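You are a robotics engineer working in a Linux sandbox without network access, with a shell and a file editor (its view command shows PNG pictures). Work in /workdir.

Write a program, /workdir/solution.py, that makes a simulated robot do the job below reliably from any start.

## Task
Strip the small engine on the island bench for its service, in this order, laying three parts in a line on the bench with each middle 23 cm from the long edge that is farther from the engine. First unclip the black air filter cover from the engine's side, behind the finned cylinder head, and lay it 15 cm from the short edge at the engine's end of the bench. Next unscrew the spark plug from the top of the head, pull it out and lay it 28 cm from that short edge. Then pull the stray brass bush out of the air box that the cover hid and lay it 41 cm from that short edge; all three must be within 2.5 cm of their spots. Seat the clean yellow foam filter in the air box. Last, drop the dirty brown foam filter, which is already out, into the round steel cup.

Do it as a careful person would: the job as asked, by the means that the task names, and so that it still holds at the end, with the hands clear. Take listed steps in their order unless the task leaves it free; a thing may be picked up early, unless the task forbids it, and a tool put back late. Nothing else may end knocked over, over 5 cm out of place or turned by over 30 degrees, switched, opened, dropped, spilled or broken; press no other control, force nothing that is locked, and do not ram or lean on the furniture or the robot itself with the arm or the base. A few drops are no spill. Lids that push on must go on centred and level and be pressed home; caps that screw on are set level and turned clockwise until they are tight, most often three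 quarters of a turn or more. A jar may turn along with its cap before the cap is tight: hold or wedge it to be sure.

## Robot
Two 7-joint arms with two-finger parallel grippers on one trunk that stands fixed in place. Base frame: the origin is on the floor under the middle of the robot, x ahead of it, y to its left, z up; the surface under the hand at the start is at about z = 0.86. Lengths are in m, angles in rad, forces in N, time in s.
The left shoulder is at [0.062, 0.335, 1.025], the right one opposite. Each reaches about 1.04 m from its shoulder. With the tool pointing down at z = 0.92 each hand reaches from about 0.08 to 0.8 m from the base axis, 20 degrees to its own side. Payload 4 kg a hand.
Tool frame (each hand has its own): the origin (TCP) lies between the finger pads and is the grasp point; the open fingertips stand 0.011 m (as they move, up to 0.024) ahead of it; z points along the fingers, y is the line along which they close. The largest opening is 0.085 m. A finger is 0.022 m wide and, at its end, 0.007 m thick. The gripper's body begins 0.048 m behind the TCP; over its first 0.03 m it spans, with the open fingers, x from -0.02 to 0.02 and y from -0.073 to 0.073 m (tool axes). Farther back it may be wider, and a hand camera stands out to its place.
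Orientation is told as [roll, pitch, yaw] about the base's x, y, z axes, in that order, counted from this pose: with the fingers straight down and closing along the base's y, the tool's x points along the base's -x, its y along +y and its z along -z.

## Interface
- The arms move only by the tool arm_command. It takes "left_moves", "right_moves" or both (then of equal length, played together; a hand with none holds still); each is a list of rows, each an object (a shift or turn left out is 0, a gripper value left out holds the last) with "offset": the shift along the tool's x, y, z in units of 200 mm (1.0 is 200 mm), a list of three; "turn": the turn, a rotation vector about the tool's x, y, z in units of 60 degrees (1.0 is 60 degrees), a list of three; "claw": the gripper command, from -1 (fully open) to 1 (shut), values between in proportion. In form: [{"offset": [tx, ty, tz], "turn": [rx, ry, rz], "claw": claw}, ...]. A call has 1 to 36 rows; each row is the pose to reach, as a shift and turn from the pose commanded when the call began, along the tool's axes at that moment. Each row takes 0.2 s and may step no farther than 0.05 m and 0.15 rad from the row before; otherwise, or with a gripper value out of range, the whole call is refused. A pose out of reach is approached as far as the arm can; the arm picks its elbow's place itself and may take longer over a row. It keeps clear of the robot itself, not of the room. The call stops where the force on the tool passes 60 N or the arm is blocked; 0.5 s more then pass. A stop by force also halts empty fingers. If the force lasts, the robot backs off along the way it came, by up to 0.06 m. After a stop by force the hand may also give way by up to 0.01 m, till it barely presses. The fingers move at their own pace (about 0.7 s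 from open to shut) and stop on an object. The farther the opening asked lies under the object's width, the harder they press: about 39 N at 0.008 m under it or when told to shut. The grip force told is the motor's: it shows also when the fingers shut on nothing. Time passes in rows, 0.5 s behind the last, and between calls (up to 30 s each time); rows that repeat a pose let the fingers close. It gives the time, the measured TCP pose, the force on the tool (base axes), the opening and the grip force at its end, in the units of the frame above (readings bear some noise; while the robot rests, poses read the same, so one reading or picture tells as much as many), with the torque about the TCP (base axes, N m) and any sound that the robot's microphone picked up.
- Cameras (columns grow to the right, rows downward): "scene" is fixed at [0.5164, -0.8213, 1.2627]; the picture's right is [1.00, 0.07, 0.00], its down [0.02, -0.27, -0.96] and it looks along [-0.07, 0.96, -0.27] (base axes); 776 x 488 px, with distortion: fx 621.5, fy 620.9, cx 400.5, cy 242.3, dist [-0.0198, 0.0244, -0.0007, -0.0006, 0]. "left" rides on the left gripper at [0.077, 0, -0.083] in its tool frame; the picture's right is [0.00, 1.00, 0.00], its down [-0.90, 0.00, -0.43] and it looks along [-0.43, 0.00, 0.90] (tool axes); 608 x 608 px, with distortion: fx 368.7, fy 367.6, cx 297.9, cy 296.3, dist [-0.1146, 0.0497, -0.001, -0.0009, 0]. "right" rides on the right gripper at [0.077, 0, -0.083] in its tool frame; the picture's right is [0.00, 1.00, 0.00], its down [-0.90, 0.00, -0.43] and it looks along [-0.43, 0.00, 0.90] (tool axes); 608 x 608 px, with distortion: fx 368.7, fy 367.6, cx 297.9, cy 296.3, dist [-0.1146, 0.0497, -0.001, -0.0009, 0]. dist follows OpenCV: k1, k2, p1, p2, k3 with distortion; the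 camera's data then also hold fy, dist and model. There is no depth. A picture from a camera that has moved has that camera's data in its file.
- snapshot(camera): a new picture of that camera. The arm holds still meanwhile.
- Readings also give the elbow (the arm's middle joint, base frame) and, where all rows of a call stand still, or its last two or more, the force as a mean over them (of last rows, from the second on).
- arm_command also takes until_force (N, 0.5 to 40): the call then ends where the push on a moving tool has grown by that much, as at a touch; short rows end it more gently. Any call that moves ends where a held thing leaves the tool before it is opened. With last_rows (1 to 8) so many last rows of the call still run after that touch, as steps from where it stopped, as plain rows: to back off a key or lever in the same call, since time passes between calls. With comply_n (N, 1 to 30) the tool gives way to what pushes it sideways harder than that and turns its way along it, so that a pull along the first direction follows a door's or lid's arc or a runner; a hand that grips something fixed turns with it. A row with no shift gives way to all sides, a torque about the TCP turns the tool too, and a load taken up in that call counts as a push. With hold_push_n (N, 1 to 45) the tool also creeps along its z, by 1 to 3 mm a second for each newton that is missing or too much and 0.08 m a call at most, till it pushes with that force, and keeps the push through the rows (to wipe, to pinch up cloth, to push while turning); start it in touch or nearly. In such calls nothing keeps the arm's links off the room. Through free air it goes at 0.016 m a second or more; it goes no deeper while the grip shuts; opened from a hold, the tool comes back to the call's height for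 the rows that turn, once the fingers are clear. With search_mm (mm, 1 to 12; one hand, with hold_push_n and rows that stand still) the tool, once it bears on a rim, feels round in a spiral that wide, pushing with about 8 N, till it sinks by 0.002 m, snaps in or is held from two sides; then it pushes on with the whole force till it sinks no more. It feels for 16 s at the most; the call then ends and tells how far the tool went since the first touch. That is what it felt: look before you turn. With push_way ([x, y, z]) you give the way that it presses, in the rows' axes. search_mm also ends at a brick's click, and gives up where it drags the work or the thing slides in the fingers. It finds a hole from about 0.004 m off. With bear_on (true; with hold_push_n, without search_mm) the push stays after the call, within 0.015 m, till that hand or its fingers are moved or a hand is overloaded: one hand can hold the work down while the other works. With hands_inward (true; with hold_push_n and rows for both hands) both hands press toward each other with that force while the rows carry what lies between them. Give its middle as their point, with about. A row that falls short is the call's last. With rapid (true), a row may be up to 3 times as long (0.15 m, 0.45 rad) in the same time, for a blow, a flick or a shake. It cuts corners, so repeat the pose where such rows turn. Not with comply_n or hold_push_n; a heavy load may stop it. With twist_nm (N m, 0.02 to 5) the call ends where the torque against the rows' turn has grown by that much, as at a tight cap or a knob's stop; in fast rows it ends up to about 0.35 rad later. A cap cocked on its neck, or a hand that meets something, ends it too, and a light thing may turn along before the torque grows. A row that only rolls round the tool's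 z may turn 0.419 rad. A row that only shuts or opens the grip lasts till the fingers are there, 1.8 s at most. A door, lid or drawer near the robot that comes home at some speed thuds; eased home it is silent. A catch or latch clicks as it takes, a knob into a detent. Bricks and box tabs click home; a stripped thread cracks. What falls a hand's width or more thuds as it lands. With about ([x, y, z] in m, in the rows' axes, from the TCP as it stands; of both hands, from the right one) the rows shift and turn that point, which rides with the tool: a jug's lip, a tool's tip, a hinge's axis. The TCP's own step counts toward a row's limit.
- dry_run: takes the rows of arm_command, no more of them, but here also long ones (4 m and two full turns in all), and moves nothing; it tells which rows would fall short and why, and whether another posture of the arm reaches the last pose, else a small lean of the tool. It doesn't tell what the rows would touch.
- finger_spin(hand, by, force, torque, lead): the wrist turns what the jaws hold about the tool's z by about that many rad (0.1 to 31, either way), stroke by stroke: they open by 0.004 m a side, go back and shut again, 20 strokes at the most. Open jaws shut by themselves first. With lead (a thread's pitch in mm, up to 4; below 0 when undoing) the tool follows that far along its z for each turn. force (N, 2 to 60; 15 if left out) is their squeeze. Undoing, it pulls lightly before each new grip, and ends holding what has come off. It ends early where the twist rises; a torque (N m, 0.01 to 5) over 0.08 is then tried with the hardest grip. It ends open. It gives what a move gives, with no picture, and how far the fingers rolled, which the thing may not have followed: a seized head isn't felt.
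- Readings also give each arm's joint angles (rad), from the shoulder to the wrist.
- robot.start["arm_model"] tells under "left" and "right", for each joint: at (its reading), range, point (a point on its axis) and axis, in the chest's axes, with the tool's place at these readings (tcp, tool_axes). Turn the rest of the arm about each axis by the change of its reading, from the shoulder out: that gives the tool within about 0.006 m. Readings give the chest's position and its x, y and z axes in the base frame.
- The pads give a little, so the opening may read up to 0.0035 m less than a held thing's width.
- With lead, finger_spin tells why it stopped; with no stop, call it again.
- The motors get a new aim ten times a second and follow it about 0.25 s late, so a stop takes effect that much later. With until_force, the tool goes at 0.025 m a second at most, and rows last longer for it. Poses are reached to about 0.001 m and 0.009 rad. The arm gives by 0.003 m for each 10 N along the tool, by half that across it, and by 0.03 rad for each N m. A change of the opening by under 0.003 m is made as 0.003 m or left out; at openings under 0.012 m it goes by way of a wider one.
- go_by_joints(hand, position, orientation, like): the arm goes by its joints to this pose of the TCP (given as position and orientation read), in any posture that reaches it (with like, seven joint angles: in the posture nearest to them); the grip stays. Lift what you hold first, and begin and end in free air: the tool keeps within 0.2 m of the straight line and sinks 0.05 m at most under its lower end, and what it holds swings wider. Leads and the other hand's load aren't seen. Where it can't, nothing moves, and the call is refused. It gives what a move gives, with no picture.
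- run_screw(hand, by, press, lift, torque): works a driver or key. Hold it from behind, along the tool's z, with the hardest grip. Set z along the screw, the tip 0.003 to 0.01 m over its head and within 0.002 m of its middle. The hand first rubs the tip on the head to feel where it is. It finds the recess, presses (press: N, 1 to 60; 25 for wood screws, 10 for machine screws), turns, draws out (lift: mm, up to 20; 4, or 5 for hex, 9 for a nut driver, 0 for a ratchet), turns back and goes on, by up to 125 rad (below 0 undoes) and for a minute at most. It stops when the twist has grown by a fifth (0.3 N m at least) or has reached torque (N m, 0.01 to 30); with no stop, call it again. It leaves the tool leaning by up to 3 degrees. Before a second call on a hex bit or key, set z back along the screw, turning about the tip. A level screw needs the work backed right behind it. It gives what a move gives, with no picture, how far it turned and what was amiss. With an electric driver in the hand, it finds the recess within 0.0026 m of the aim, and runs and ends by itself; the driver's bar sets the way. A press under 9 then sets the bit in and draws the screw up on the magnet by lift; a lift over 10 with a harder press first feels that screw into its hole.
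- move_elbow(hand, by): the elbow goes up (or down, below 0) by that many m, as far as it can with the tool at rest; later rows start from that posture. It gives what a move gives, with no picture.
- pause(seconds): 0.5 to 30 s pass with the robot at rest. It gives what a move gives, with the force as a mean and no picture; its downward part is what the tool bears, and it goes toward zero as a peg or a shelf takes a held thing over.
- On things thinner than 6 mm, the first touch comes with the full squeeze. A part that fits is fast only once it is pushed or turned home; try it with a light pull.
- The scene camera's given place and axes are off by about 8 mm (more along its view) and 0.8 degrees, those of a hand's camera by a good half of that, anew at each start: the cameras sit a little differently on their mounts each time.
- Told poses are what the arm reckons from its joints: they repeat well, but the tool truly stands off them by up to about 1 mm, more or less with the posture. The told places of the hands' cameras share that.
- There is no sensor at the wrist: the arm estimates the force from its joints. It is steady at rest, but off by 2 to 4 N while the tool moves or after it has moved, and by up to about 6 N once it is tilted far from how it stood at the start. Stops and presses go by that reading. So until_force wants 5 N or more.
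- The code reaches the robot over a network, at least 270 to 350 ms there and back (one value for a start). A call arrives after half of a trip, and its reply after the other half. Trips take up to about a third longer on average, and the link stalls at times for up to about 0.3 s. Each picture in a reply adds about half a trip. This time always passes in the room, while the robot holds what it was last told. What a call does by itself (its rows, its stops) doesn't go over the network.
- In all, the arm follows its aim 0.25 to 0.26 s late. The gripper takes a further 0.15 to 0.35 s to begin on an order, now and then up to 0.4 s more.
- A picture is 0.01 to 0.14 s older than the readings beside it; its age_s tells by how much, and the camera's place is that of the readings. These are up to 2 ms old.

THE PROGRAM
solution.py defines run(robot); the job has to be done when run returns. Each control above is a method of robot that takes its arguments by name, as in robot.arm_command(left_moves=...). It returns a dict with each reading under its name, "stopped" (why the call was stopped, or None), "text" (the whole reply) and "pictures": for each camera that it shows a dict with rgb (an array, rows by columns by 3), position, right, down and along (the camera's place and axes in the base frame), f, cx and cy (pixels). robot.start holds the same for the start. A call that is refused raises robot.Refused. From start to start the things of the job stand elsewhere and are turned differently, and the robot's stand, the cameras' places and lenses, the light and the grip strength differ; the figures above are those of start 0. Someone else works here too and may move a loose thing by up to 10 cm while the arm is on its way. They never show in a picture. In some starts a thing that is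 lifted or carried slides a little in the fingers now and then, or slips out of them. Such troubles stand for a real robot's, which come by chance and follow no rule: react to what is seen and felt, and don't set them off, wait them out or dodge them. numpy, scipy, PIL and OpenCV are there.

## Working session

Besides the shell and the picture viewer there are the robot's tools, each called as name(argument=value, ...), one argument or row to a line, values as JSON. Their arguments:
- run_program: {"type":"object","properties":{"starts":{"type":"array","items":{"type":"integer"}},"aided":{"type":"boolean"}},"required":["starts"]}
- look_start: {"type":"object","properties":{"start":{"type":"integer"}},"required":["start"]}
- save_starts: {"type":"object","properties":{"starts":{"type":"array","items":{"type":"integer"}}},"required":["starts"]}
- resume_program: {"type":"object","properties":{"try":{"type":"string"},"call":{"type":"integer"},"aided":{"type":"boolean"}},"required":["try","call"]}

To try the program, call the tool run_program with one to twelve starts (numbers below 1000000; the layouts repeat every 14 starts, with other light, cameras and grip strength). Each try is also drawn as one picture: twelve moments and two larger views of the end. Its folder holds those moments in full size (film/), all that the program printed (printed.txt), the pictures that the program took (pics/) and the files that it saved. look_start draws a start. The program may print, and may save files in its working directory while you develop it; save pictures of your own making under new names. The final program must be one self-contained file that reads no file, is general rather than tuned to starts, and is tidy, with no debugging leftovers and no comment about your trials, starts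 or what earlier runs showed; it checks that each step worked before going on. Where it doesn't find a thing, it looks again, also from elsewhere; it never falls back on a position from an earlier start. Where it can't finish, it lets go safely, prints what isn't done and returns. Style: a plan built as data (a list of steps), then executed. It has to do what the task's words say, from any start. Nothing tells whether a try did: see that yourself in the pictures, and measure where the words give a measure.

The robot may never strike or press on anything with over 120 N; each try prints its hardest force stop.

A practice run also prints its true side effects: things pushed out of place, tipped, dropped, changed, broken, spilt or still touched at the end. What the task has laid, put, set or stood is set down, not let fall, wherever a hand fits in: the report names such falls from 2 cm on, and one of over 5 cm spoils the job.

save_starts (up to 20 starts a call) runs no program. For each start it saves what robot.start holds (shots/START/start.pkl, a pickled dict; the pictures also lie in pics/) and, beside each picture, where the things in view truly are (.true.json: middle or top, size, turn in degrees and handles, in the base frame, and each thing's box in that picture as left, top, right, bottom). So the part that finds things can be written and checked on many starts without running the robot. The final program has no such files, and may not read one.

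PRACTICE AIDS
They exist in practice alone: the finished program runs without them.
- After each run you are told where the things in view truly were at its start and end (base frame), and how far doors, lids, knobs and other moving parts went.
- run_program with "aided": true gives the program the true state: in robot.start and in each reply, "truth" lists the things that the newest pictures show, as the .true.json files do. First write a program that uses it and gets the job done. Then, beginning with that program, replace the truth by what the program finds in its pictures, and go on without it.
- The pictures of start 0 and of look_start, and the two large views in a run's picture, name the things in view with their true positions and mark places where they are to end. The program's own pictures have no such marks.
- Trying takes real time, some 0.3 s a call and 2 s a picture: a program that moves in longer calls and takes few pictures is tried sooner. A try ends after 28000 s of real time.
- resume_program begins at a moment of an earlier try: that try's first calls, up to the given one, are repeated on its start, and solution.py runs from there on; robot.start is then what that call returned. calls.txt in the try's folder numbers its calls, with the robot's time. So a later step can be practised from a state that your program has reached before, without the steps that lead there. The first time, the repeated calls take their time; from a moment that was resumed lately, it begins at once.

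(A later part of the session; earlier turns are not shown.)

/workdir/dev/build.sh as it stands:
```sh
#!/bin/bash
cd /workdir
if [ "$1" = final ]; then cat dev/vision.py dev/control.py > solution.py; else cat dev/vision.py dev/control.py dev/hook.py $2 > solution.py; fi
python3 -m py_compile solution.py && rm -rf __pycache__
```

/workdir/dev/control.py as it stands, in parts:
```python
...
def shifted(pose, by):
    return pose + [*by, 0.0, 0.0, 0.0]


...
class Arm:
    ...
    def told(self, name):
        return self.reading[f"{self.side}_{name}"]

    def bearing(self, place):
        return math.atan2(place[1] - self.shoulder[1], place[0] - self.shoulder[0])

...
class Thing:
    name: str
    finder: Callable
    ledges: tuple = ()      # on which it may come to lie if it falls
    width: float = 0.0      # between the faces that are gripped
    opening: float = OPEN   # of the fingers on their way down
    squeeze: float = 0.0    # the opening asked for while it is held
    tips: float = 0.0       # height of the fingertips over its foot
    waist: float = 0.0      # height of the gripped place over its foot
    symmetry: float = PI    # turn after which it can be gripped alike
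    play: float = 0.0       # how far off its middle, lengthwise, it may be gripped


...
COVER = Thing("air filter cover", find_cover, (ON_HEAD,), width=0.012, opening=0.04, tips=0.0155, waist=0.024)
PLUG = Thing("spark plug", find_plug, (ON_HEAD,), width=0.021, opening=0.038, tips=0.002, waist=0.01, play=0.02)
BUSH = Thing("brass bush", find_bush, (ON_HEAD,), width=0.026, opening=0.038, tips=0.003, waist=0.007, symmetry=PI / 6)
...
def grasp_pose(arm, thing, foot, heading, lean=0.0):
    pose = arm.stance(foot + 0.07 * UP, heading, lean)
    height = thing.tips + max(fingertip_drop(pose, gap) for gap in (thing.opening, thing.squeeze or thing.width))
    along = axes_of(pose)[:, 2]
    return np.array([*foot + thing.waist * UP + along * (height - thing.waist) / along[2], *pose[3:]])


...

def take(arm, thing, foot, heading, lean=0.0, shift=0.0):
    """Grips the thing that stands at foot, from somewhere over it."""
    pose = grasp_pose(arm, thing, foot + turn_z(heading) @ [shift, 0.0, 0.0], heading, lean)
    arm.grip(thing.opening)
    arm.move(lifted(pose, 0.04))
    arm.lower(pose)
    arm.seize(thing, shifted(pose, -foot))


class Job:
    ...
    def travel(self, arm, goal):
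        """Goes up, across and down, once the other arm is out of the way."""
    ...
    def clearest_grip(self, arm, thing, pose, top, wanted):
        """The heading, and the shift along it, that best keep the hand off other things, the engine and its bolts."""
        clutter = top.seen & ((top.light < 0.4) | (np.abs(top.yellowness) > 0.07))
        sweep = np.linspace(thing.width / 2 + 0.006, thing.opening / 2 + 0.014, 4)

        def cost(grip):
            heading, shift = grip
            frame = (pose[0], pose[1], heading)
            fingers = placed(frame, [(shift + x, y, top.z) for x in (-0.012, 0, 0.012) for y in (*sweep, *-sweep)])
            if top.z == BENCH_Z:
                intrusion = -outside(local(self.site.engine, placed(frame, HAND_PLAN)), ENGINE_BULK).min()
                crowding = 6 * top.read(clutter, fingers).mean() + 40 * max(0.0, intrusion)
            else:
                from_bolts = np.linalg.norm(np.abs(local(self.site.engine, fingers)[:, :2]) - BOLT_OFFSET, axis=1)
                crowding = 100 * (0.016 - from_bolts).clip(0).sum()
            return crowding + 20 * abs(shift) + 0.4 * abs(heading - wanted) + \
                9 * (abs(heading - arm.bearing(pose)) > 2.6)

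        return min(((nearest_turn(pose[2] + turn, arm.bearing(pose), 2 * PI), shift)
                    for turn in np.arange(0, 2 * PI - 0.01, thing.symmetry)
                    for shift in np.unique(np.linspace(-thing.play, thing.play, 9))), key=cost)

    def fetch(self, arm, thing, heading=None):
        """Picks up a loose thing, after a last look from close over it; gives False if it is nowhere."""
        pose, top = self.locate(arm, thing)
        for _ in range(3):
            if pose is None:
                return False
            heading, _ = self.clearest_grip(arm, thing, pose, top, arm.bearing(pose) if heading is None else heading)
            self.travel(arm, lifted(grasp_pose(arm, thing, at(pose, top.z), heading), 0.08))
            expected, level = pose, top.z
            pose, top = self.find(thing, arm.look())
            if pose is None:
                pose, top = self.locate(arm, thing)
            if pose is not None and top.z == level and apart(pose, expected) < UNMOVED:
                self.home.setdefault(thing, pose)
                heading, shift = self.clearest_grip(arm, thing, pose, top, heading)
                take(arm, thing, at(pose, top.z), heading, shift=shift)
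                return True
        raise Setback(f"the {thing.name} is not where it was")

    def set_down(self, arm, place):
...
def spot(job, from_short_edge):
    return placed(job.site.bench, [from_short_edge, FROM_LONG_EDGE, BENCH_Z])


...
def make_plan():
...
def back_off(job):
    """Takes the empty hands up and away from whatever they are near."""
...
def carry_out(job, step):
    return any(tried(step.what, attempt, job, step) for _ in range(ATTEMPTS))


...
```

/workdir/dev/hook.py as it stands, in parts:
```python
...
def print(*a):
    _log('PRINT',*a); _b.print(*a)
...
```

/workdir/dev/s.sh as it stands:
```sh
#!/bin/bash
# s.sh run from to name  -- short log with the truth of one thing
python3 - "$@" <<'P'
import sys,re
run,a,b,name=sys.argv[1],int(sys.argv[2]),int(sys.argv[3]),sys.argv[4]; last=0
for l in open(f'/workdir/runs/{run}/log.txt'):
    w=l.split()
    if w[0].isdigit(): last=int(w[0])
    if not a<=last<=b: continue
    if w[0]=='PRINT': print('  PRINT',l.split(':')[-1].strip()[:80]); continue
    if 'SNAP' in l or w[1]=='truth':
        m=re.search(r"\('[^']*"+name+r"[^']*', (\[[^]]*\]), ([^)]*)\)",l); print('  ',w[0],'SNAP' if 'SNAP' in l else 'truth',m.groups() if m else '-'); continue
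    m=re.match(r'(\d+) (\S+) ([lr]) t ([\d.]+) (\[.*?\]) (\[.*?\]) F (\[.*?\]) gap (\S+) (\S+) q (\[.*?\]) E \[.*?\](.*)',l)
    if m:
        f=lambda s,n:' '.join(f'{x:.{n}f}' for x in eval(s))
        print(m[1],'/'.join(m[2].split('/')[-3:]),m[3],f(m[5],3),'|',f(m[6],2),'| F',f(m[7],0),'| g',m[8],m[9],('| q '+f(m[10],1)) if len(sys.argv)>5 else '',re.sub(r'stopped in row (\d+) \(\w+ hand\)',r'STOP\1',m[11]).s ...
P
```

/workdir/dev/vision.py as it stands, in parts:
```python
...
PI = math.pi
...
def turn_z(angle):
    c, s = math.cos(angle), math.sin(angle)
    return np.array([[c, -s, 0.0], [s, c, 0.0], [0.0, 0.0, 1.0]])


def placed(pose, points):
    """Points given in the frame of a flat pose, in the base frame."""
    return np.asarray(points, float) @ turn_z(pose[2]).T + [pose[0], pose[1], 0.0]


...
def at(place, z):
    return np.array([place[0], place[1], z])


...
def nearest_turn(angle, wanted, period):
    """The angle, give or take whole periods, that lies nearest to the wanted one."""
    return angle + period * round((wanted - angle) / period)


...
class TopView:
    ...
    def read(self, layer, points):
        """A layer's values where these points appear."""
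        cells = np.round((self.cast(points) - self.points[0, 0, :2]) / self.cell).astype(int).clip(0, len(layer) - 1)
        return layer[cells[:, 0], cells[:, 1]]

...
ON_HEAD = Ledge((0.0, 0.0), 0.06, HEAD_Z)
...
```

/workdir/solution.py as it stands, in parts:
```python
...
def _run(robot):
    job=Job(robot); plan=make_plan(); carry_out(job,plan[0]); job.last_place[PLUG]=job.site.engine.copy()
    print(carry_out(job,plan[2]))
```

```bash
cd /workdir && python3 - <<'P'
import re
p='dev/control.py'; s=open(p).read()
s=s.replace('''    play: float = 0.0       # how far off its middle, lengthwise, it may be gripped
''','''    handles: tuple = (0.0,)  # where along it, from its middle, it may be gripped
''')
s=s.replace('''PLUG = Thing("spark plug", find_plug, (ON_HEAD,), width=0.021, opening=0.038, tips=0.002, waist=0.01, play=0.02)''',
'''PLUG = Thing("spark plug", find_plug, (ON_HEAD,), width=0.019, opening=0.038, tips=0.002, waist=0.01,
             handles=(0.023, -0.019))  # its round parts, as the hexagon's corners would roll out of the fingers''')
s=s.replace('''def take(arm, thing, foot, heading, lean=0.0, shift=0.0):
    """Grips the thing that stands at foot, from somewhere over it."""
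    pose = grasp_pose(arm, thing, foot + turn_z(heading) @ [shift, 0.0, 0.0], heading, lean)
''','''def take(arm, thing, foot, heading, lean=0.0, handle=(0.0, 0.0, 0.0)):
    """Grips the thing that stands at foot, from somewhere over it."""
    pose = grasp_pose(arm, thing, foot + handle, heading, lean)
''')
s=s.replace('''        """The heading, and the shift along it, that best keep the hand off other things, the engine and its bolts."""''',
'''        """The heading and the handle that best keep the hand off other things, the engine and its bolts."""''')
s=s.replace('''            heading, shift = grip
            frame = (pose[0], pose[1], heading)
            fingers = placed(frame, [(shift + x, y, top.z) for x in (-0.012, 0, 0.012) for y in (*sweep, *-sweep)])
''','''            heading, handle = grip
            frame = (*(pose + handle)[:2], heading)
            fingers = placed(frame, [(x, y, top.z) for x in (-0.012, 0, 0.012) for y in (*sweep, *-sweep)])
''')
s=s.replace('''            return crowding + 20 * abs(shift) + 0.4 * abs(heading - wanted) + \\
                9 * (abs(heading - arm.bearing(pose)) > 2.6)

        return min(((nearest_turn(pose[2] + turn, arm.bearing(pose), 2 * PI), shift)
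                    for turn in np.arange(0, 2 * PI - 0.01, thing.symmetry)
                    for shift in np.unique(np.linspace(-thing.play, thing.play, 9))), key=cost)
''','''            return crowding + 0.4 * abs(heading - wanted) + 9 * (abs(heading - arm.bearing(pose)) > 2.6)

        return min(((nearest_turn(pose[2] + turn, arm.bearing(pose), 2 * PI), turn_z(pose[2]) @ [along, 0.0, 0.0])
                    for turn in np.arange(0, 2 * PI - 0.01, thing.symmetry) for along in thing.handles), key=cost)
''')
s=s.replace('''                heading, shift = self.clearest_grip(arm, thing, pose, top, heading)
                take(arm, thing, at(pose, top.z), heading, shift=shift)''','''                heading, handle = self.clearest_grip(arm, thing, pose, top, heading)
                take(arm, thing, at(pose, top.z), heading, handle=handle)''')
open(p,'w').write(s)
P
grep -n "lies_on_spot" runs/016_start137/log.txt | cut -c1-200 | head; cat runs/016_start137/printed.txt
cat > /tmp/extra.py <<'P'

import dataclasses
def _run(robot):
    job=Job(robot); plan=make_plan(); carry_out(job,plan[0])
    job.last_place[PLUG]=spot(job,0.28)
    for rep in range(4):
        for h in (0.023,-0.019,0.0):
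            object.__setattr__(PLUG,'handles',(h,))
            job.last_place.setdefault(PLUG,spot(job,0.28))
            try:
                back_off(job)
                ok=job.fetch(job.left,PLUG); g=job.left.told('finger_gap')
                job.travel(job.left,shifted(job.left.aim,[0.1,0.1,0.08]))
                job.travel(job.left,shifted(job.left.aim,[0.0,-0.1,0.0]))
                g2=job.left.told('finger_gap')
                t=[(x['centre'],x['tilt']) for x in job.left.reading.get('truth',[]) if 'spark' in x['name']]
                job.set_down(job.left,spot(job,0.28)+[0,0.05,0])
                print('H',h,ok,g,g2,t)
            except Setback as e:
                print('H',h,'SETBACK',e)
P
python3 - <<'P'
s=open('/tmp/extra.py').read()
s=s.replace("    job=Job(robot); plan","    Thing.__hash__=lambda s:hash(s.name)\n    job=Job(robot); plan")
open('/tmp/extra.py','w').write(s)
P
dev/build.sh dev /tmp/extra.py
```

```text
37:34 lies_on_spot/locate/look_at/travel/move l t 74.6 [0.3477, 0.0091, 1.0575] [-0.009, 0.149, 2.297] F [1.7, 1.3, -0.4] gap 0.0401 0.0 q [0.431, 0.229, -0.518, 1.604, 0.147, 1.192, -0.131] E [0.147,
38:35 lies_on_spot/locate/look_at/look/grip l t 76.2 [0.3474, 0.0087, 1.0577] [-0.009, 0.147, 2.299] F [1.4, -0.1, 0.7] gap 0.0851 0.1 q [0.433, 0.23, -0.518, 1.602, 0.145, 1.196, -0.134] E [0.1471, 0
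39:36 lies_on_spot/locate/look_at/look SNAP [('air filte', [0.401, -0.049, 0.876], 0), ('sooty spa', [0.47, 0.32, 1.067], 0), ('new foam ', [0.37, 0.1, 0.872], None), ('dirty foa', [0.77, -0.15, 0.872
85:79 lies_on_spot/locate/look_at/travel/move l t 170.5 [0.4689, 0.005, 1.0568] [0.002, 0.155, 2.47] F [1.3, 0.8, -2.9] gap 0.0448 0.1 q [0.51, 0.415, -0.248, 1.321, 0.112, 1.264, -0.084] E [0.2102, 0
86:80 lies_on_spot/locate/look_at/look/grip l t 172.1 [0.4689, 0.0051, 1.0571] [0.002, 0.154, 2.468] F [0.8, -1.0, -2.9] gap 0.0847 0.0 q [0.51, 0.417, -0.248, 1.319, 0.112, 1.265, -0.082] E [0.21, 0.
87:81 lies_on_spot/locate/look_at/look SNAP [('air filte', [0.401, -0.049, 0.876], 0), ('sooty spa', [0.524, -0.046, 0.87], 90), ('new foam ', [0.37, 0.1, 0.872], None), ('dirty foa', [0.77, -0.15, 0.
117:106 lies_on_spot/locate/look_at/travel/move l t 219.0 [0.5613, 0.014, 1.0394] [0.005, 0.332, 2.578] F [1.6, -2.1, -1.6] gap 0.0401 0.1 q [0.489, 0.461, -0.11, 1.339, 0.058, 1.014, -0.037] E [0.226
118:107 lies_on_spot/locate/look_at/look/grip l t 220.8 [0.5615, 0.0139, 1.0399] [0.004, 0.332, 2.576] F [0.9, -0.7, -1.3] gap 0.0851 0.1 q [0.489, 0.463, -0.11, 1.335, 0.058, 1.016, -0.035] E [0.2279
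119:108 lies_on_spot/locate/look_at/look SNAP [('air filte', [0.401, -0.049, 0.876], 0), ('sooty spa', [0.524, -0.046, 0.87], 90), ('bronze bu', [0.66, -0.05, 0.866], 0), ('new foam ', [0.37, 0.1, 0.8
171:155 lies_on_spot/locate/look_at/travel/park/travel/move r t 299.9 [0.3006, -0.4595, 1.2008] [0.003, 0.0, 2.657] F [-0.3, 1.3, 0.6] gap 0.0847 0.0 q [0.169, -0.117, 0.565, 1.454, 0.066, 1.785, -0.0
pull out the brass bush and lay it on its spot: the brass bush slipped out of the fingers
The job is done.
```

resume_program(
  try="016_start137",
  call=81,
  aided=true,
)

```text
start 137: the program ran to its end; ended at 559 s after 216 calls; force stops 1, the hardest at 68 N; side effects: old plug was dropped, not set down; sooty spark plug was let fall 7 cm into its place; picture: runs/018_start137/film.png
truly, at the start (base frame, m): air filter cover middle [0.58, 0.355, 1.036], turned 0.0 degrees; island bench top top [1.05, 0.12, 0.86], turned 0.0 degrees; sooty spark plug middle [0.47, 0.32, 1.067], turned 0.0 degrees; new foam air filter middle [0.37, 0.1, 0.872]; engine air box top [0.58, 0.355, 0.989], turned 0.0 degrees; dirty foam air filter middle [0.77, -0.15, 0.872]; steel parts cup middle [0.337, -0.17, 0.885], turned -11.0 degrees; back left head bolt middle [0.426, 0.364, 1.051], turned to 240.0 degrees (shut 0.0, open 240.0); back right head bolt middle [0.514, 0.364, 1.051], turned to 240.0 degrees (shut 0.0, open 240.0); front left head bolt middle [0.426, 0.276, 1.051], turned to 150.0 degrees (shut 0.0, open 240.0); engine flywheel middle [0.378, 0.32, 0.937], turned to 0.0 degrees (shut 0.0, open 360.0)
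truly, at the end (base frame, m): air filter cover middle [0.401, -0.049, 0.876], turned 0.0 degrees; sooty spark plug middle [0.573, 0.023, 0.87], turned -151.0 degrees; new foam air filter middle [0.37, 0.1, 0.872]; dirty foam air filter middle [0.77, -0.15, 0.872]; steel parts cup middle [0.337, -0.17, 0.885], turned -11.0 degrees; combination wrench middle [0.621, 0.09, 0.864], turned 0.0 degrees; combination wrench middle [0.629, 0.145, 0.865], turned 180.0 degrees; front right head bolt middle [0.514, 0.276, 1.051], turned to 150.0 degrees (shut 0.0, open 240.0); front left head bolt middle [0.426, 0.276, 1.051], turned to 150.0 degrees (shut 0.0, open 240.0); grease gun lever middle [0.855, 0.162, 0.876], turned to -0.0 degrees (shut 0.0, open 14.0); hex bar with a burr middle [0.88, 0.01, 0.865], turned 180.0 degrees; back right head bolt middle [0.514, 0.364, 1.051], turned to 240.0 degrees (shut 0.0, open 240.0); engine flywheel middle [0.378, 0.32, 0.937], turned to 0.0 degrees (shut 0.0, open 360.0); long rusty bolt middle [0.884, 0.065, 0.868], turned 180.0 degrees; short rusty bolt middle [0.883, 0.1, 0.868], turned 180.0 degrees; nut bin middle [0.29, 0.22, 0.88], turned 180.0 degrees
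truly, parts that move: back left head bolt turns from 0 (shut) to 240 (open) degrees: 240 at the start, 240 to 240 on the way, 240 at the end; back right head bolt turns from 0 (shut) to 240 (open) degrees: 240 at the start, 240 to 240 on the way, 240 at the end; front left head bolt turns from 0 (shut) to 240 (open) degrees: 150 at the start, 150 to 150 on the way, 150 at the end; engine flywheel turns from 0 (shut) to 360 (open) degrees: 0 at the start, 0 to 0 on the way, 0 at the end; front right head bolt turns from 0 (shut) to 240 (open) degrees: 150 at the start, 150 to 150 on the way, 150 at the end; front left wheel nut turns from 0 (shut) to 240 (open) degrees: 150 at the start, 150 to 150 on the way, 150 at the end; back left wheel nut turns from 0 (shut) to 240 (open) degrees: 240 at the start, 240 to 240 on the way, 240 at the end; grease gun lever turns from 0 (shut) to 14 (open) degrees: -0 at the start, -0 to -0 on the way, -0 at the end
H 0.023 SETBACK the spark plug slipped out of the fingers
H -0.019 SETBACK the left arm did not arrive: out of reach
H 0.0 SETBACK the spark plug slipped out of the fingers
H 0.023 SETBACK the spark plug slipped out of the fingers
H -0.019 SETBACK the left arm did not arrive: stopped in row 18 (left hand): the force on the tool passed its limit at 68 N (the readings are from after the stop); the commanded pose is now the measured one
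H 0.0 False 0.0108 0.0108 [([0.427, -0.077, 1.119], 89)]
H 0.023 True 0.0196 0.0196 [([0.628, 0.006, 0.95], 90)]
H -0.019 True 0.012 0.012 [([0.632, -0.002, 0.95], 90)]
H 0.0 True 0.0239 0.0239 [([0.632, -0.002, 0.951], 90)]
H 0.023 True 0.0192 0.0192 [([0.632, -0.002, 0.949], 90)]
H -0.019 True 0.012 0.012 [([0.632, -0.002, 0.95], 90)]
H 0.0 SETBACK the spark plug slipped out of the fingers
```

```bash
cd /workdir && dev/s.sh 018_start137 17 110 spark | cut -c1-170
```

```text
   17 SNAP -
18 look_at/travel/move l 0.441 0.332 1.184 | -0.00 0.15 3.14 | F 1 -1 -2 | g 0.0847 0.1  
   19 SNAP -
20 look_at/travel/move l 0.467 0.001 1.056 | 0.00 0.15 2.46 | F 1 0 -2 | g 0.0847 0.1  
   21 SNAP -
22 fetch/travel/move l 0.522 -0.047 0.966 | 0.00 0.00 1.46 | F 2 -1 -0 | g 0.0847 0.0  
   23 SNAP -
24 fetch/take/grip l 0.522 -0.047 0.966 | 0.00 0.00 1.46 | F 2 -0 -0 | g 0.0384 0.1  
25 fetch/take/move l 0.520 -0.067 0.925 | 0.00 0.00 1.46 | F 2 -2 -1 | g 0.038 0.2  
26 take/lower/move l 0.520 -0.067 0.886 | 0.00 0.00 1.46 | F -1 0 0 | g 0.038 0.0  
27 take/seize/grip l 0.521 -0.067 0.886 | 0.00 0.00 1.45 | F -0 -0 1 | g 0.0192 32.6  
   28 truth -
28 _run_module_as_main/travel/move l 0.620 0.033 0.965 | -0.00 0.00 1.46 | F 2 -1 -2 | g 0.0192 32.8  
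   29 truth -
29 _run_module_as_main/travel/move l 0.621 -0.067 0.966 | -0.00 0.00 1.46 | F 2 -2 -2 | g 0.0192 32.8  
   30 truth -
30 set_down/travel/move l 0.554 -0.034 0.966 | -0.00 0.00 1.46 | F 1 2 -0 | g 0.0 24.7  STOP5: the held thing left the tool; the commanded pose is n
31 move/check_load/grip l 0.554 -0.034 0.966 | -0.00 -0.00 1.46 | F 2 0 -1 | g 0.0 24.7  
  PRINT PRINT H 0.023 SETBACK the spark plug slipped out of the fingers
32 look_at/travel/move l 0.490 0.013 1.058 | 0.00 0.15 2.50 | F 2 -3 -0 | g 0.0 24.8  
33 look_at/look/grip l 0.491 0.013 1.057 | 0.00 0.15 2.50 | F 2 -2 -0 | g 0.0851 0.0  
   34 SNAP -
35 fetch/travel/move l 0.621 0.021 0.965 | 0.01 0.00 1.80 | F 0 0 0 | g 0.0851 0.1  
   36 SNAP -
37 fetch/take/grip l 0.622 0.021 0.965 | 0.00 0.00 1.80 | F -0 -0 -1 | g 0.038 0.0  
38 fetch/take/move l 0.626 0.004 0.925 | -0.00 -0.01 1.80 | F -1 1 -0 | g 0.038 0.1  
39 take/lower/move l 0.626 0.003 0.885 | -0.00 -0.01 1.80 | F -0 -1 2 | g 0.038 0.0  
40 take/seize/grip l 0.626 0.003 0.886 | -0.00 -0.00 1.80 | F -0 -1 2 | g 0.012 33.4  
   41 truth -
41 _run_module_as_main/travel/move l 0.725 0.104 0.972 | -0.04 0.03 1.80 | F -0 -1 1 | g 0.012 32.5  ['left hand out of reach, approached as far as the arm can: 
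   42 truth -
42 _run_module_as_main/travel/move l 0.724 0.004 0.971 | -0.13 0.10 1.79 | F -1 -2 -2 | g 0.012 32.9  ['left hand out of reach, approached as far as the arm can: 
  PRINT out of reach
   43 truth -
43 look_at/travel/move l 0.606 0.061 1.029 | 0.01 0.43 2.69 | F 2 0 -2 | g 0.012 32.7  
   44 SNAP -
   45 truth -
45 look_at/travel/move l 0.631 0.064 1.018 | -0.00 0.51 2.70 | F -0 0 -0 | g 0.012 32.6  
   46 SNAP -
   47 truth -
47 look_at/travel/move l 0.502 0.046 1.057 | 0.00 0.15 2.57 | F -1 1 -1 | g 0.012 33.1  
   48 SNAP -
   49 truth -
49 look_at/travel/move l 0.643 0.191 1.131 | 0.00 0.37 2.90 | F 1 -2 -1 | g 0.012 32.8  
   50 SNAP -
   51 truth -
51 look_at/travel/move l 0.614 -0.054 0.975 | -0.00 0.78 2.53 | F 1 2 -3 | g 0.0116 33.2  
   52 SNAP -
   53 truth -
53 look_at/travel/move l 0.494 0.187 1.132 | -0.00 0.15 2.81 | F 2 -3 -3 | g 0.0116 32.9  
   54 SNAP -
   55 truth -
55 look_at/travel/move l 0.490 0.004 1.069 | 0.02 0.26 2.52 | F -1 1 -1 | g 0.0 26.9  STOP7: the held thing left the tool; the commanded pose is n
56 move/check_load/grip l 0.490 0.005 1.069 | 0.02 0.26 2.52 | F -1 1 -0 | g 0.0 27.0  
  PRINT PRINT H 0.0 SETBACK the spark plug slipped out of the fingers
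57 look_at/travel/move l 0.428 0.052 1.058 | 0.00 0.15 2.49 | F 1 -1 -1 | g 0.0 26.8  
58 look_at/look/grip l 0.428 0.052 1.057 | 0.00 0.15 2.49 | F 1 -2 -1 | g 0.0851 0.1  
   59 SNAP -
60 fetch/travel/move l 0.505 0.153 0.966 | -0.00 -0.01 2.00 | F -0 1 0 | g 0.0851 0.1  
   61 SNAP -
62 fetch/take/grip l 0.505 0.153 0.966 | -0.00 -0.01 2.00 | F -0 2 0 | g 0.038 0.2  
63 fetch/take/move l 0.496 0.173 0.925 | 0.00 0.00 2.00 | F 0 -0 -1 | g 0.038 0.0  
64 take/lower/move l 0.495 0.173 0.886 | 0.00 0.00 2.00 | F 2 -0 -1 | g 0.038 0.0  
65 take/seize/grip l 0.496 0.174 0.886 | 0.00 0.00 2.00 | F 2 -0 -1 | g 0.0196 32.9  
   66 truth -
66 _run_module_as_main/travel/move l 0.496 0.173 1.010 | -0.00 0.00 2.00 | F 1 -0 -1 | g 0.0 26.1  STOP4: the held thing left the tool; the commanded pose is n
67 move/check_load/grip l 0.496 0.173 1.010 | 0.00 0.00 2.00 | F 0 0 0 | g 0.0 27.2  
  PRINT PRINT H 0.023 SETBACK the spark plug slipped out of the fingers
68 _run_module_as_main/back_off/move l 0.496 0.174 1.131 | 0.00 0.00 2.00 | F 1 1 -1 | g 0.0 26.9  
69 look_at/travel/move l 0.422 0.200 1.131 | -0.00 0.15 2.79 | F 1 -1 -0 | g 0.0 26.5  
70 look_at/look/grip l 0.422 0.200 1.131 | -0.00 0.15 2.79 | F 0 -2 -2 | g 0.0851 0.1  
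   71 SNAP -
72 fetch/travel/move l 0.469 0.177 0.965 | 0.00 -0.00 2.10 | F -1 0 1 | g 0.0851 0.1  
   73 SNAP -
74 look_at/travel/move l 0.395 0.207 1.131 | 0.01 0.15 2.78 | F 2 -2 -1 | g 0.0851 0.1  
   75 SNAP -
76 fetch/take/grip l 0.396 0.206 1.131 | 0.01 0.15 2.78 | F 2 -2 -2 | g 0.038 0.1  
77 fetch/take/move l 0.480 0.162 0.925 | 0.00 0.00 2.10 | F 1 2 0 | g 0.038 0.1  
78 take/lower/move l 0.479 0.162 0.885 | 0.00 0.00 2.10 | F -0 1 0 | g 0.038 0.1  
79 take/seize/grip l 0.479 0.162 0.886 | 0.00 0.00 2.10 | F -0 1 0 | g 0.0116 32.4  
   80 truth -
80 _run_module_as_main/travel/move l 0.580 0.262 1.028 | -0.02 0.01 2.10 | F 0 -2 6 | g 0.0112 32.5  STOP18: the force on the tool passed its limit at 68 N (the 
  PRINT the force on the tool passed its limit at 68 N (the readings are from after the 
   81 truth -
81 look_at/travel/move l 0.502 0.273 1.129 | -0.00 0.15 3.00 | F 3 0 -1 | g 0.0112 32.5  ['stops so far: 1, the hardest at 68 N']
   82 SNAP -
   83 truth -
83 look_at/travel/move l 0.489 0.341 1.130 | 0.01 0.15 -3.12 | F 0 -2 -2 | g 0.0112 32.2  ['stops so far: 1, the hardest at 68 N']
   84 SNAP -
   85 truth -
85 look_at/travel/move l 0.494 0.186 1.130 | 0.00 0.15 2.82 | F 2 1 -1 | g 0.0112 32.9  ['stops so far: 1, the hardest at 68 N']
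   86 SNAP -
   87 truth -
87 look_at/travel/move l 0.650 0.342 1.131 | -0.00 0.31 -3.13 | F 1 -2 -3 | g 0.0112 33.0  ['stops so far: 1, the hardest at 68 N']
   88 SNAP -
   89 truth -
89 look_at/travel/move l 0.642 0.190 1.131 | -0.00 0.37 2.90 | F 1 -2 -0 | g 0.0112 33.1  ['stops so far: 1, the hardest at 68 N']
   90 SNAP -
   91 truth -
91 look_at/travel/move l 0.299 0.341 1.133 | -0.00 0.15 -3.12 | F 3 -2 1 | g 0.0112 33.0  ['stops so far: 1, the hardest at 68 N']
   92 SNAP -
   93 truth -
93 look_at/travel/move l 0.309 0.198 1.131 | 0.01 0.15 2.65 | F 0 -1 -2 | g 0.0112 32.3  ['stops so far: 1, the hardest at 68 N']
   94 SNAP -
   95 truth -
95 look_at/travel/move l 0.503 0.045 1.057 | 0.00 0.15 2.57 | F 2 -2 -2 | g 0.0112 32.4  ['stops so far: 1, the hardest at 68 N']
   96 SNAP -
   97 truth -
97 look_at/travel/move l 0.629 0.064 1.018 | 0.00 0.51 2.70 | F 1 0 -0 | g 0.0112 32.2  ['stops so far: 1, the hardest at 68 N']
   98 SNAP -
   99 truth -
99 look_at/travel/move l 0.324 0.058 1.058 | -0.01 0.15 2.34 | F 4 0 -3 | g 0.0112 32.9  ['stops so far: 1, the hardest at 68 N']
   100 SNAP -
   101 truth -
101 look_at/travel/move l 0.488 -0.080 1.040 | 0.00 0.33 2.38 | F 0 0 -1 | g 0.0108 33.3  ['stops so far: 1, the hardest at 68 N']
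   102 SNAP -
   103 truth -
103 look_at/travel/move l 0.613 -0.056 0.975 | 0.00 0.77 2.53 | F 2 1 -2 | g 0.0108 32.5  ['stops so far: 1, the hardest at 68 N']
   104 SNAP -
   105 truth -
105 look_at/travel/move l 0.336 -0.093 1.057 | -0.00 0.15 2.15 | F 1 -0 -1 | g 0.0108 32.8  ['stops so far: 1, the hardest at 68 N']
   106 SNAP -
   107 truth -
107 _run_module_as_main/travel/move l 0.436 0.008 1.137 | 0.00 0.15 2.15 | F -1 -1 -2 | g 0.0108 32.6  ['stops so far: 1, the hardest at 68 N']
   108 truth -
108 _run_module_as_main/travel/move l 0.436 -0.092 1.137 | -0.00 0.15 2.15 | F 2 -0 -2 | g 0.0108 32.9  ['stops so far: 1, the hardest at 68 N']
   109 truth -
109 set_down/travel/move l 0.539 -0.015 0.936 | -0.00 0.00 2.10 | F 2 1 -0 | g 0.0108 32.3  ['stops so far: 1, the hardest at 68 N']
110 set_down/touch_down/move l 0.539 -0.014 0.903 | -0.00 0.00 2.10 | F -0 -1 -2 | g 0.0108 32.7  ['stops so far: 1, the hardest at 68 N']
```

```bash
cd /workdir && dev/s.sh 018_start137 110 216 spark | grep -v "SNAP\|truth -\|look_at\|look/grip\|take/grip\|take/move" | sed "s/\['stops so far.*//" | cut -c1-150
```

```text
110 set_down/touch_down/move l 0.539 -0.014 0.903 | -0.00 0.00 2.10 | F -0 -1 -2 | g 0.0108 32.7  
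111 set_down/touch_down/move l 0.539 -0.014 0.887 | -0.00 0.00 2.10 | F 0 -1 1 | g 0.0108 32.4  STOP6: the force on the tool changed by as much as was
112 set_down/release/grip l 0.539 -0.014 0.887 | -0.00 0.00 2.10 | F 1 -1 1 | g 0.0163 0.1  
113 set_down/release/grip l 0.539 -0.014 0.887 | -0.00 0.00 2.10 | F 1 -1 1 | g 0.0384 0.0  
114 set_down/rise/move l 0.538 -0.015 0.947 | -0.00 0.00 2.10 | F 1 -1 -0 | g 0.0384 0.0  
  PRINT PRINT H 0.0 False 0.0108 0.0108 [([0.427, -0.077, 1.119], 89)]
115 _run_module_as_main/back_off/move l 0.539 -0.014 0.965 | -0.00 0.00 2.10 | F 0 0 -2 | g 0.0384 0.0  
119 fetch/travel/move l 0.526 0.005 0.965 | 0.01 -0.01 2.00 | F 2 -1 1 | g 0.0851 0.1  
123 take/lower/move l 0.516 0.029 0.886 | 0.00 0.00 1.99 | F 0 -1 1 | g 0.038 0.0  
124 take/seize/grip l 0.516 0.029 0.886 | 0.00 0.00 1.99 | F 0 -1 1 | g 0.0196 32.7  
125 _run_module_as_main/travel/move l 0.617 0.129 0.967 | -0.00 0.00 1.99 | F 1 -1 -1 | g 0.0196 32.9  
126 _run_module_as_main/travel/move l 0.617 0.029 0.966 | 0.00 0.00 2.00 | F 1 0 -1 | g 0.0196 32.6  
127 set_down/travel/move l 0.519 0.023 0.935 | 0.00 -0.00 2.00 | F 1 -1 0 | g 0.0196 33.3  
128 set_down/touch_down/move l 0.519 0.022 0.904 | 0.00 -0.00 2.00 | F 2 0 -3 | g 0.0196 32.5  
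129 set_down/touch_down/move l 0.519 0.023 0.885 | 0.00 0.00 2.00 | F 2 1 -0 | g 0.0196 32.8  STOP6: the force on the tool changed by as much as was a
130 set_down/release/grip l 0.519 0.023 0.885 | 0.00 0.00 2.00 | F 2 0 -1 | g 0.026 0.1  
131 set_down/release/grip l 0.519 0.023 0.885 | 0.00 0.00 2.00 | F 2 0 -1 | g 0.038 0.1  
132 set_down/rise/move l 0.519 0.024 0.946 | 0.00 0.00 2.00 | F 2 -1 0 | g 0.038 0.1  
  PRINT PRINT H 0.023 True 0.0196 0.0196 [([0.628, 0.006, 0.95], 90)]
133 _run_module_as_main/back_off/move l 0.520 0.023 0.965 | 0.00 0.00 2.00 | F 0 -0 -2 | g 0.038 0.1  
137 fetch/travel/move l 0.531 -0.002 0.966 | 0.00 0.00 2.09 | F 1 -1 2 | g 0.0851 0.0  
141 take/lower/move l 0.539 -0.013 0.884 | 0.00 0.00 2.10 | F -1 1 2 | g 0.0384 0.1  
142 take/seize/grip l 0.539 -0.013 0.886 | 0.00 0.00 2.10 | F -0 0 2 | g 0.012 32.9  
143 _run_module_as_main/travel/move l 0.639 0.087 0.966 | 0.00 0.00 2.10 | F 0 -1 0 | g 0.012 32.5  
144 _run_module_as_main/travel/move l 0.639 -0.014 0.965 | -0.00 0.01 2.10 | F 0 -2 -0 | g 0.012 32.4  
145 set_down/travel/move l 0.538 -0.014 0.935 | 0.00 -0.01 2.10 | F 2 0 -2 | g 0.0116 32.4  
146 set_down/touch_down/move l 0.539 -0.014 0.904 | 0.00 -0.00 2.10 | F 2 2 -1 | g 0.0116 32.7  
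147 set_down/touch_down/move l 0.539 -0.014 0.886 | 0.00 -0.00 2.10 | F -1 -1 0 | g 0.0116 32.8  STOP6: the force on the tool changed by as much as wa
148 set_down/release/grip l 0.539 -0.014 0.886 | 0.00 -0.00 2.10 | F -1 -1 -0 | g 0.0173 0.1  
149 set_down/release/grip l 0.539 -0.014 0.886 | 0.00 -0.00 2.10 | F -1 -1 0 | g 0.038 0.1  
150 set_down/rise/move l 0.538 -0.014 0.946 | 0.00 -0.00 2.10 | F 1 -1 -1 | g 0.038 0.2  
  PRINT PRINT H -0.019 True 0.012 0.012 [([0.632, -0.002, 0.95], 90)]
151 _run_module_as_main/back_off/move l 0.538 -0.014 0.965 | 0.00 -0.00 2.10 | F 1 -2 0 | g 0.038 0.0  
155 fetch/travel/move l 0.531 -0.001 0.966 | 0.00 0.00 2.10 | F 2 1 1 | g 0.0851 0.1  
159 take/lower/move l 0.530 0.002 0.885 | 0.00 0.00 2.10 | F 0 -2 1 | g 0.0376 0.0  
160 take/seize/grip l 0.530 0.002 0.885 | 0.00 0.00 2.10 | F -0 -2 1 | g 0.0239 32.5  
161 _run_module_as_main/travel/move l 0.630 0.102 0.966 | -0.00 0.00 2.10 | F 2 0 -1 | g 0.0239 32.5  
162 _run_module_as_main/travel/move l 0.629 0.002 0.966 | 0.00 0.00 2.10 | F 1 -1 -2 | g 0.0239 33.2  
163 set_down/travel/move l 0.529 0.002 0.936 | 0.00 0.00 2.10 | F -1 -0 0 | g 0.0239 32.4  
164 set_down/touch_down/move l 0.529 0.003 0.903 | 0.00 -0.00 2.10 | F 1 1 -1 | g 0.0239 33.1  
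165 set_down/touch_down/move l 0.529 0.002 0.885 | 0.00 -0.00 2.10 | F 1 -1 1 | g 0.0239 32.5  STOP6: the force on the tool changed by as much as was 
166 set_down/release/grip l 0.529 0.002 0.885 | 0.00 -0.00 2.10 | F 1 -1 0 | g 0.0304 0.0  
167 set_down/release/grip l 0.529 0.002 0.885 | 0.00 -0.00 2.10 | F 1 -1 0 | g 0.0384 0.0  
168 set_down/rise/move l 0.529 0.002 0.946 | 0.00 0.00 2.10 | F 1 0 -4 | g 0.0384 0.0  
  PRINT PRINT H 0.0 True 0.0239 0.0239 [([0.632, -0.002, 0.951], 90)]
169 _run_module_as_main/back_off/move l 0.529 0.003 0.965 | 0.00 -0.00 2.10 | F 1 -1 -2 | g 0.0384 0.0  
173 fetch/travel/move l 0.530 -0.002 0.966 | -0.00 -0.00 2.10 | F -0 -1 0 | g 0.0851 0.0  
177 take/lower/move l 0.517 0.022 0.885 | 0.00 -0.00 2.10 | F -1 -1 1 | g 0.0376 0.1  
178 take/seize/grip l 0.517 0.022 0.885 | 0.00 0.00 2.09 | F -0 -1 1 | g 0.0192 33.3  
179 _run_module_as_main/travel/move l 0.617 0.122 0.965 | 0.00 0.00 2.09 | F 2 -2 0 | g 0.0192 32.5  
180 _run_module_as_main/travel/move l 0.618 0.022 0.964 | 0.00 -0.00 2.09 | F -0 -1 -2 | g 0.0192 33.0  
181 set_down/travel/move l 0.517 0.021 0.936 | 0.00 0.00 2.10 | F 1 0 0 | g 0.0192 33.2  
182 set_down/touch_down/move l 0.518 0.021 0.904 | -0.00 0.00 2.10 | F 1 -1 -2 | g 0.0192 33.2  
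183 set_down/touch_down/move l 0.517 0.022 0.885 | 0.00 0.00 2.10 | F -0 -2 1 | g 0.0192 32.8  STOP6: the force on the tool changed by as much as was 
184 set_down/release/grip l 0.517 0.022 0.885 | 0.00 0.00 2.10 | F 0 -3 0 | g 0.0249 0.1  
185 set_down/release/grip l 0.517 0.022 0.885 | 0.00 0.00 2.10 | F -0 -3 0 | g 0.0376 0.1  
186 set_down/rise/move l 0.518 0.022 0.946 | 0.00 0.00 2.10 | F 1 -1 -1 | g 0.0376 0.1  
  PRINT PRINT H 0.023 True 0.0192 0.0192 [([0.632, -0.002, 0.949], 90)]
187 _run_module_as_main/back_off/move l 0.517 0.022 0.965 | 0.00 0.00 2.10 | F 1 0 -0 | g 0.0376 0.2  
191 fetch/travel/move l 0.531 -0.002 0.966 | 0.00 -0.00 2.09 | F -1 1 1 | g 0.0847 0.1  
195 take/lower/move l 0.540 -0.014 0.886 | -0.00 0.00 2.10 | F -1 -1 -0 | g 0.038 0.0  
196 take/seize/grip l 0.539 -0.015 0.886 | -0.01 0.00 2.11 | F 1 -1 0 | g 0.012 33.1  
197 _run_module_as_main/travel/move l 0.640 0.085 0.966 | -0.01 0.00 2.10 | F 0 -1 0 | g 0.012 32.8  
198 _run_module_as_main/travel/move l 0.640 -0.015 0.966 | -0.00 -0.00 2.10 | F 0 -1 -2 | g 0.012 32.8  
199 set_down/travel/move l 0.537 -0.014 0.935 | 0.00 -0.00 2.10 | F 1 0 -3 | g 0.012 32.5  
200 set_down/touch_down/move l 0.539 -0.014 0.904 | 0.00 0.00 2.10 | F 0 -0 -1 | g 0.012 32.8  
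201 set_down/touch_down/move l 0.539 -0.014 0.886 | 0.00 0.00 2.10 | F 1 0 -1 | g 0.012 32.7  STOP6: the force on the tool changed by as much as was a
202 set_down/release/grip l 0.539 -0.014 0.886 | 0.00 0.00 2.10 | F 1 1 -2 | g 0.0184 0.1  
203 set_down/release/grip l 0.539 -0.014 0.886 | 0.00 0.00 2.10 | F 1 1 -2 | g 0.0384 0.0  
204 set_down/rise/move l 0.538 -0.015 0.946 | 0.00 0.00 2.10 | F 0 0 -1 | g 0.0384 0.0  
  PRINT PRINT H -0.019 True 0.012 0.012 [([0.632, -0.002, 0.95], 90)]
205 _run_module_as_main/back_off/move l 0.538 -0.015 0.965 | 0.00 0.00 2.10 | F 1 -1 -3 | g 0.0384 0.1  
209 fetch/travel/move l 0.531 -0.001 0.965 | 0.00 -0.00 2.10 | F -1 -1 0 | g 0.0851 0.0  
213 take/lower/move l 0.528 0.002 0.885 | 0.00 -0.00 2.10 | F 2 -1 -0 | g 0.0384 0.1  
214 take/seize/grip l 0.528 0.003 0.886 | 0.00 0.00 2.10 | F 0 -1 1 | g 0.0239 32.5  
215 _run_module_as_main/travel/move l 0.570 0.045 0.965 | 0.01 0.00 2.10 | F 0 -1 -1 | g 0.0 26.8  STOP5: the held thing left the tool; the commanded 
216 move/check_load/grip l 0.570 0.045 0.965 | 0.00 0.00 2.10 | F 0 -1 0 | g 0.0 26.2  
  PRINT PRINT H 0.0 SETBACK the spark plug slipped out of the fingers
```

```bash
cd /workdir && for r in 016_start138 016_start139 016_start133; do echo $r; cat runs/$r/printed.txt; grep "lies_on_spot.*SNAP" runs/$r/log.txt | cut -c1-60 | head -3; done
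cat > /tmp/extra.py <<'P'

def _run(robot):
    Thing.__hash__=lambda s:hash(s.name)
    job=Job(robot); plan=make_plan(); carry_out(job,plan[0])
    job.last_place[PLUG]=spot(job,0.28)
    for rep in range(5):
        for h in (0.0,0.023,-0.019):
            object.__setattr__(PLUG,'handles',(h,))
            try:
                back_off(job)
                ok=job.fetch(job.left,PLUG); g=job.left.told('finger_gap')
                if not ok: print('lost'); return
                job.travel(job.left,shifted(job.left.aim,[-0.06,0.06,0.08]))
                g2=job.left.told('finger_gap')
                job.set_down(job.left,spot(job,0.28)+[0,0.03,0])
                print('H',h,ok,g,g2)
            except Setback as e:
                print('H',h,'SETBACK',e)
                if job.left.load is not None: job.set_down(job.left,spot(job,0.28)+[0,0.03,0])
P
dev/build.sh dev /tmp/extra.py
```

```text
016_start138
drop the dirty filter into the steel cup: the steel cup was not found
The job is done.
37 lies_on_spot/locate/look_at/look SNAP [('air filte', [0.3
82 lies_on_spot/locate/look_at/look SNAP [('air filte', [0.3
99 lies_on_spot/locate/look_at/look SNAP [('air filte', [0.3
016_start139
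drop the dirty filter into the steel cup: the steel cup was not found
The job is done.
36 lies_on_spot/locate/look_at/look SNAP [('air filte', [0.3
81 lies_on_spot/locate/look_at/look SNAP [('air filte', [0.3
98 lies_on_spot/locate/look_at/look SNAP [('air filte', [0.3
016_start133
drop the dirty filter into the steel cup: the steel cup was not found
drop the dirty filter into the steel cup: the steel cup was not found
drop the dirty filter into the steel cup: the steel cup was not found
drop the dirty filter into the steel cup: the dirty filter slipped out of the fingers
drop the dirty filter into the steel cup: the dirty filter was not found
drop the dirty filter into the steel cup: the dirty filter was not found
Not done: drop the dirty filter into the steel cup
38 lies_on_spot/locate/look_at/look SNAP [('air filte', [0.3
83 lies_on_spot/locate/look_at/look SNAP [('air filte', [0.3
100 lies_on_spot/locate/look_at/look SNAP [('air filte', [0.
```

resume_program(
  try="016_start138",
  call=82,
  aided=true,
)

```text
start 138: the program ran to its end; ended at 661 s after 273 calls; force stops 0; side effects: none; picture: runs/019_start138/film.png
truly, at the start (base frame, m): air filter cover middle [0.53, 0.305, 1.036], turned 0.0 degrees; island bench top top [1.0, 0.07, 0.86], turned 0.0 degrees; sooty spark plug middle [0.42, 0.27, 1.067], turned 0.0 degrees; new foam air filter middle [0.32, 0.05, 0.872]; engine air box top [0.53, 0.305, 0.989], turned 0.0 degrees; dirty foam air filter middle [0.72, -0.2, 0.872]; steel parts cup middle [0.464, -0.265, 0.885], turned 167.0 degrees; front left head bolt middle [0.376, 0.226, 1.051], turned to 150.0 degrees (shut 0.0, open 240.0); back left head bolt middle [0.376, 0.314, 1.051], turned to 240.0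 degrees (shut 0.0, open 240.0); front right head bolt middle [0.464, 0.226, 1.051], turned to 150.0 degrees (shut 0.0, open 240.0); back right head bolt middle [0.464, 0.314, 1.051], turned to 240.0 degrees (shut 0.0, open 240.0); engine flywheel middle [0.328, 0.27, 0.937], turned to 0.0 degrees (shut 0.0, open 360.0); oil filler cap middle [0.508, 0.215, 0.991], turned 0.0 degrees; nut bin middle [0.24, 0.17, 0.88], turned 180.0 degrees; hex nut middle [0.24, 0.205, 0.868], turned 180.0 degrees; hex nut middle [0.24, 0.172, 0.868], turned -160.0 degrees
truly, at the end (base frame, m): air filter cover middle [0.352, -0.1, 0.876], turned 0.0 degrees; sooty spark plug middle [0.479, -0.07, 0.87], turned 168.0 degrees; new foam air filter middle [0.32, 0.05, 0.872]; dirty foam air filter middle [0.72, -0.2, 0.872]; steel parts cup middle [0.464, -0.265, 0.885], turned 167.0 degrees; combination wrench middle [0.571, 0.04, 0.864], turned 0.0 degrees; combination wrench middle [0.579, 0.095, 0.865], turned 180.0 degrees; front left head bolt middle [0.376, 0.226, 1.051], turned to 150.0 degrees (shut 0.0, open 240.0); nut bin middle [0.24, 0.17, 0.88], turned 180.0 degrees; hex nut middle [0.24, 0.172, 0.868], turned -160.0 degrees; engine flywheel middle [0.328, 0.27, 0.937], turned to 0.0 degrees (shut 0.0, open 360.0); hex bar with a burr middle [0.83, -0.04, 0.865], turned 180.0 degrees; hex nut middle [0.24, 0.205, 0.868], turned 180.0 degrees; grease gun lever middle [0.805, 0.112, 0.876], turned to -0.0 degrees (shut 0.0, open 14.0); long rusty bolt middle [0.833, 0.015, 0.868], turned 180.0 degrees; short rusty bolt middle [0.833, 0.05, 0.868], turned 180.0 degrees
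truly, parts that move: front left head bolt turns from 0 (shut) to 240 (open) degrees: 150 at the start, 150 to 150 on the way, 150 at the end; back left head bolt turns from 0 (shut) to 240 (open) degrees: 240 at the start, 240 to 240 on the way, 240 at the end; front right head bolt turns from 0 (shut) to 240 (open) degrees: 150 at the start, 150 to 150 on the way, 150 at the end; back right head bolt turns from 0 (shut) to 240 (open) degrees: 240 at the start, 240 to 240 on the way, 240 at the end; engine flywheel turns from 0 (shut) to 360 (open) degrees: 0 at the start, 0 to 0 on the way, 0 at the end; front left wheel nut turns from 0 (shut) to 240 (open) degrees: 150 at the start, 150 to 150 on the way, 150 at the end; back left wheel nut turns from 0 (shut) to 240 (open) degrees: 240 at the start, 240 to 240 on the way, 240 at the end; grease gun lever turns from 0 (shut) to 14 (open) degrees: -0 at the start, -0 to -0 on the way, -0 at the end
H 0.0 True 0.024 0.024
H 0.023 True 0.0196 0.0196
H -0.019 True 0.0112 0.0112
H 0.0 True 0.0236 0.0236
H 0.023 True 0.0196 0.0196
H -0.019 True 0.0112 0.0112
H 0.0 True 0.0236 0.0236
H 0.023 True 0.0196 0.0196
H -0.019 True 0.0112 0.0112
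H 0.0 True 0.0236 0.0236
H 0.023 True 0.0196 0.0196
H -0.019 True 0.0112 0.0112
H 0.0 True 0.0236 0.0236
H 0.023 True 0.0196 0.0196
H -0.019 True 0.0112 0.0112
```

```bash
cd /workdir && python3 - <<'P'
p='dev/control.py'; s=open(p).read()
s=s.replace("handles=(0.023, -0.019))  # its round parts, as the hexagon's corners would roll out of the fingers","handles=(-0.019, 0.023))  # its round parts, as the hexagon would roll between the fingers")
open(p,'w').write(s)
P
dev/build.sh; tail -3 solution.py
```

```text
_run=run
def run(robot):
    _run(_R(robot)); j=_J[0]; _log('SITE',j.site.bench,j.site.engine,j.left.camera.mount,j.right.camera.mount)
```

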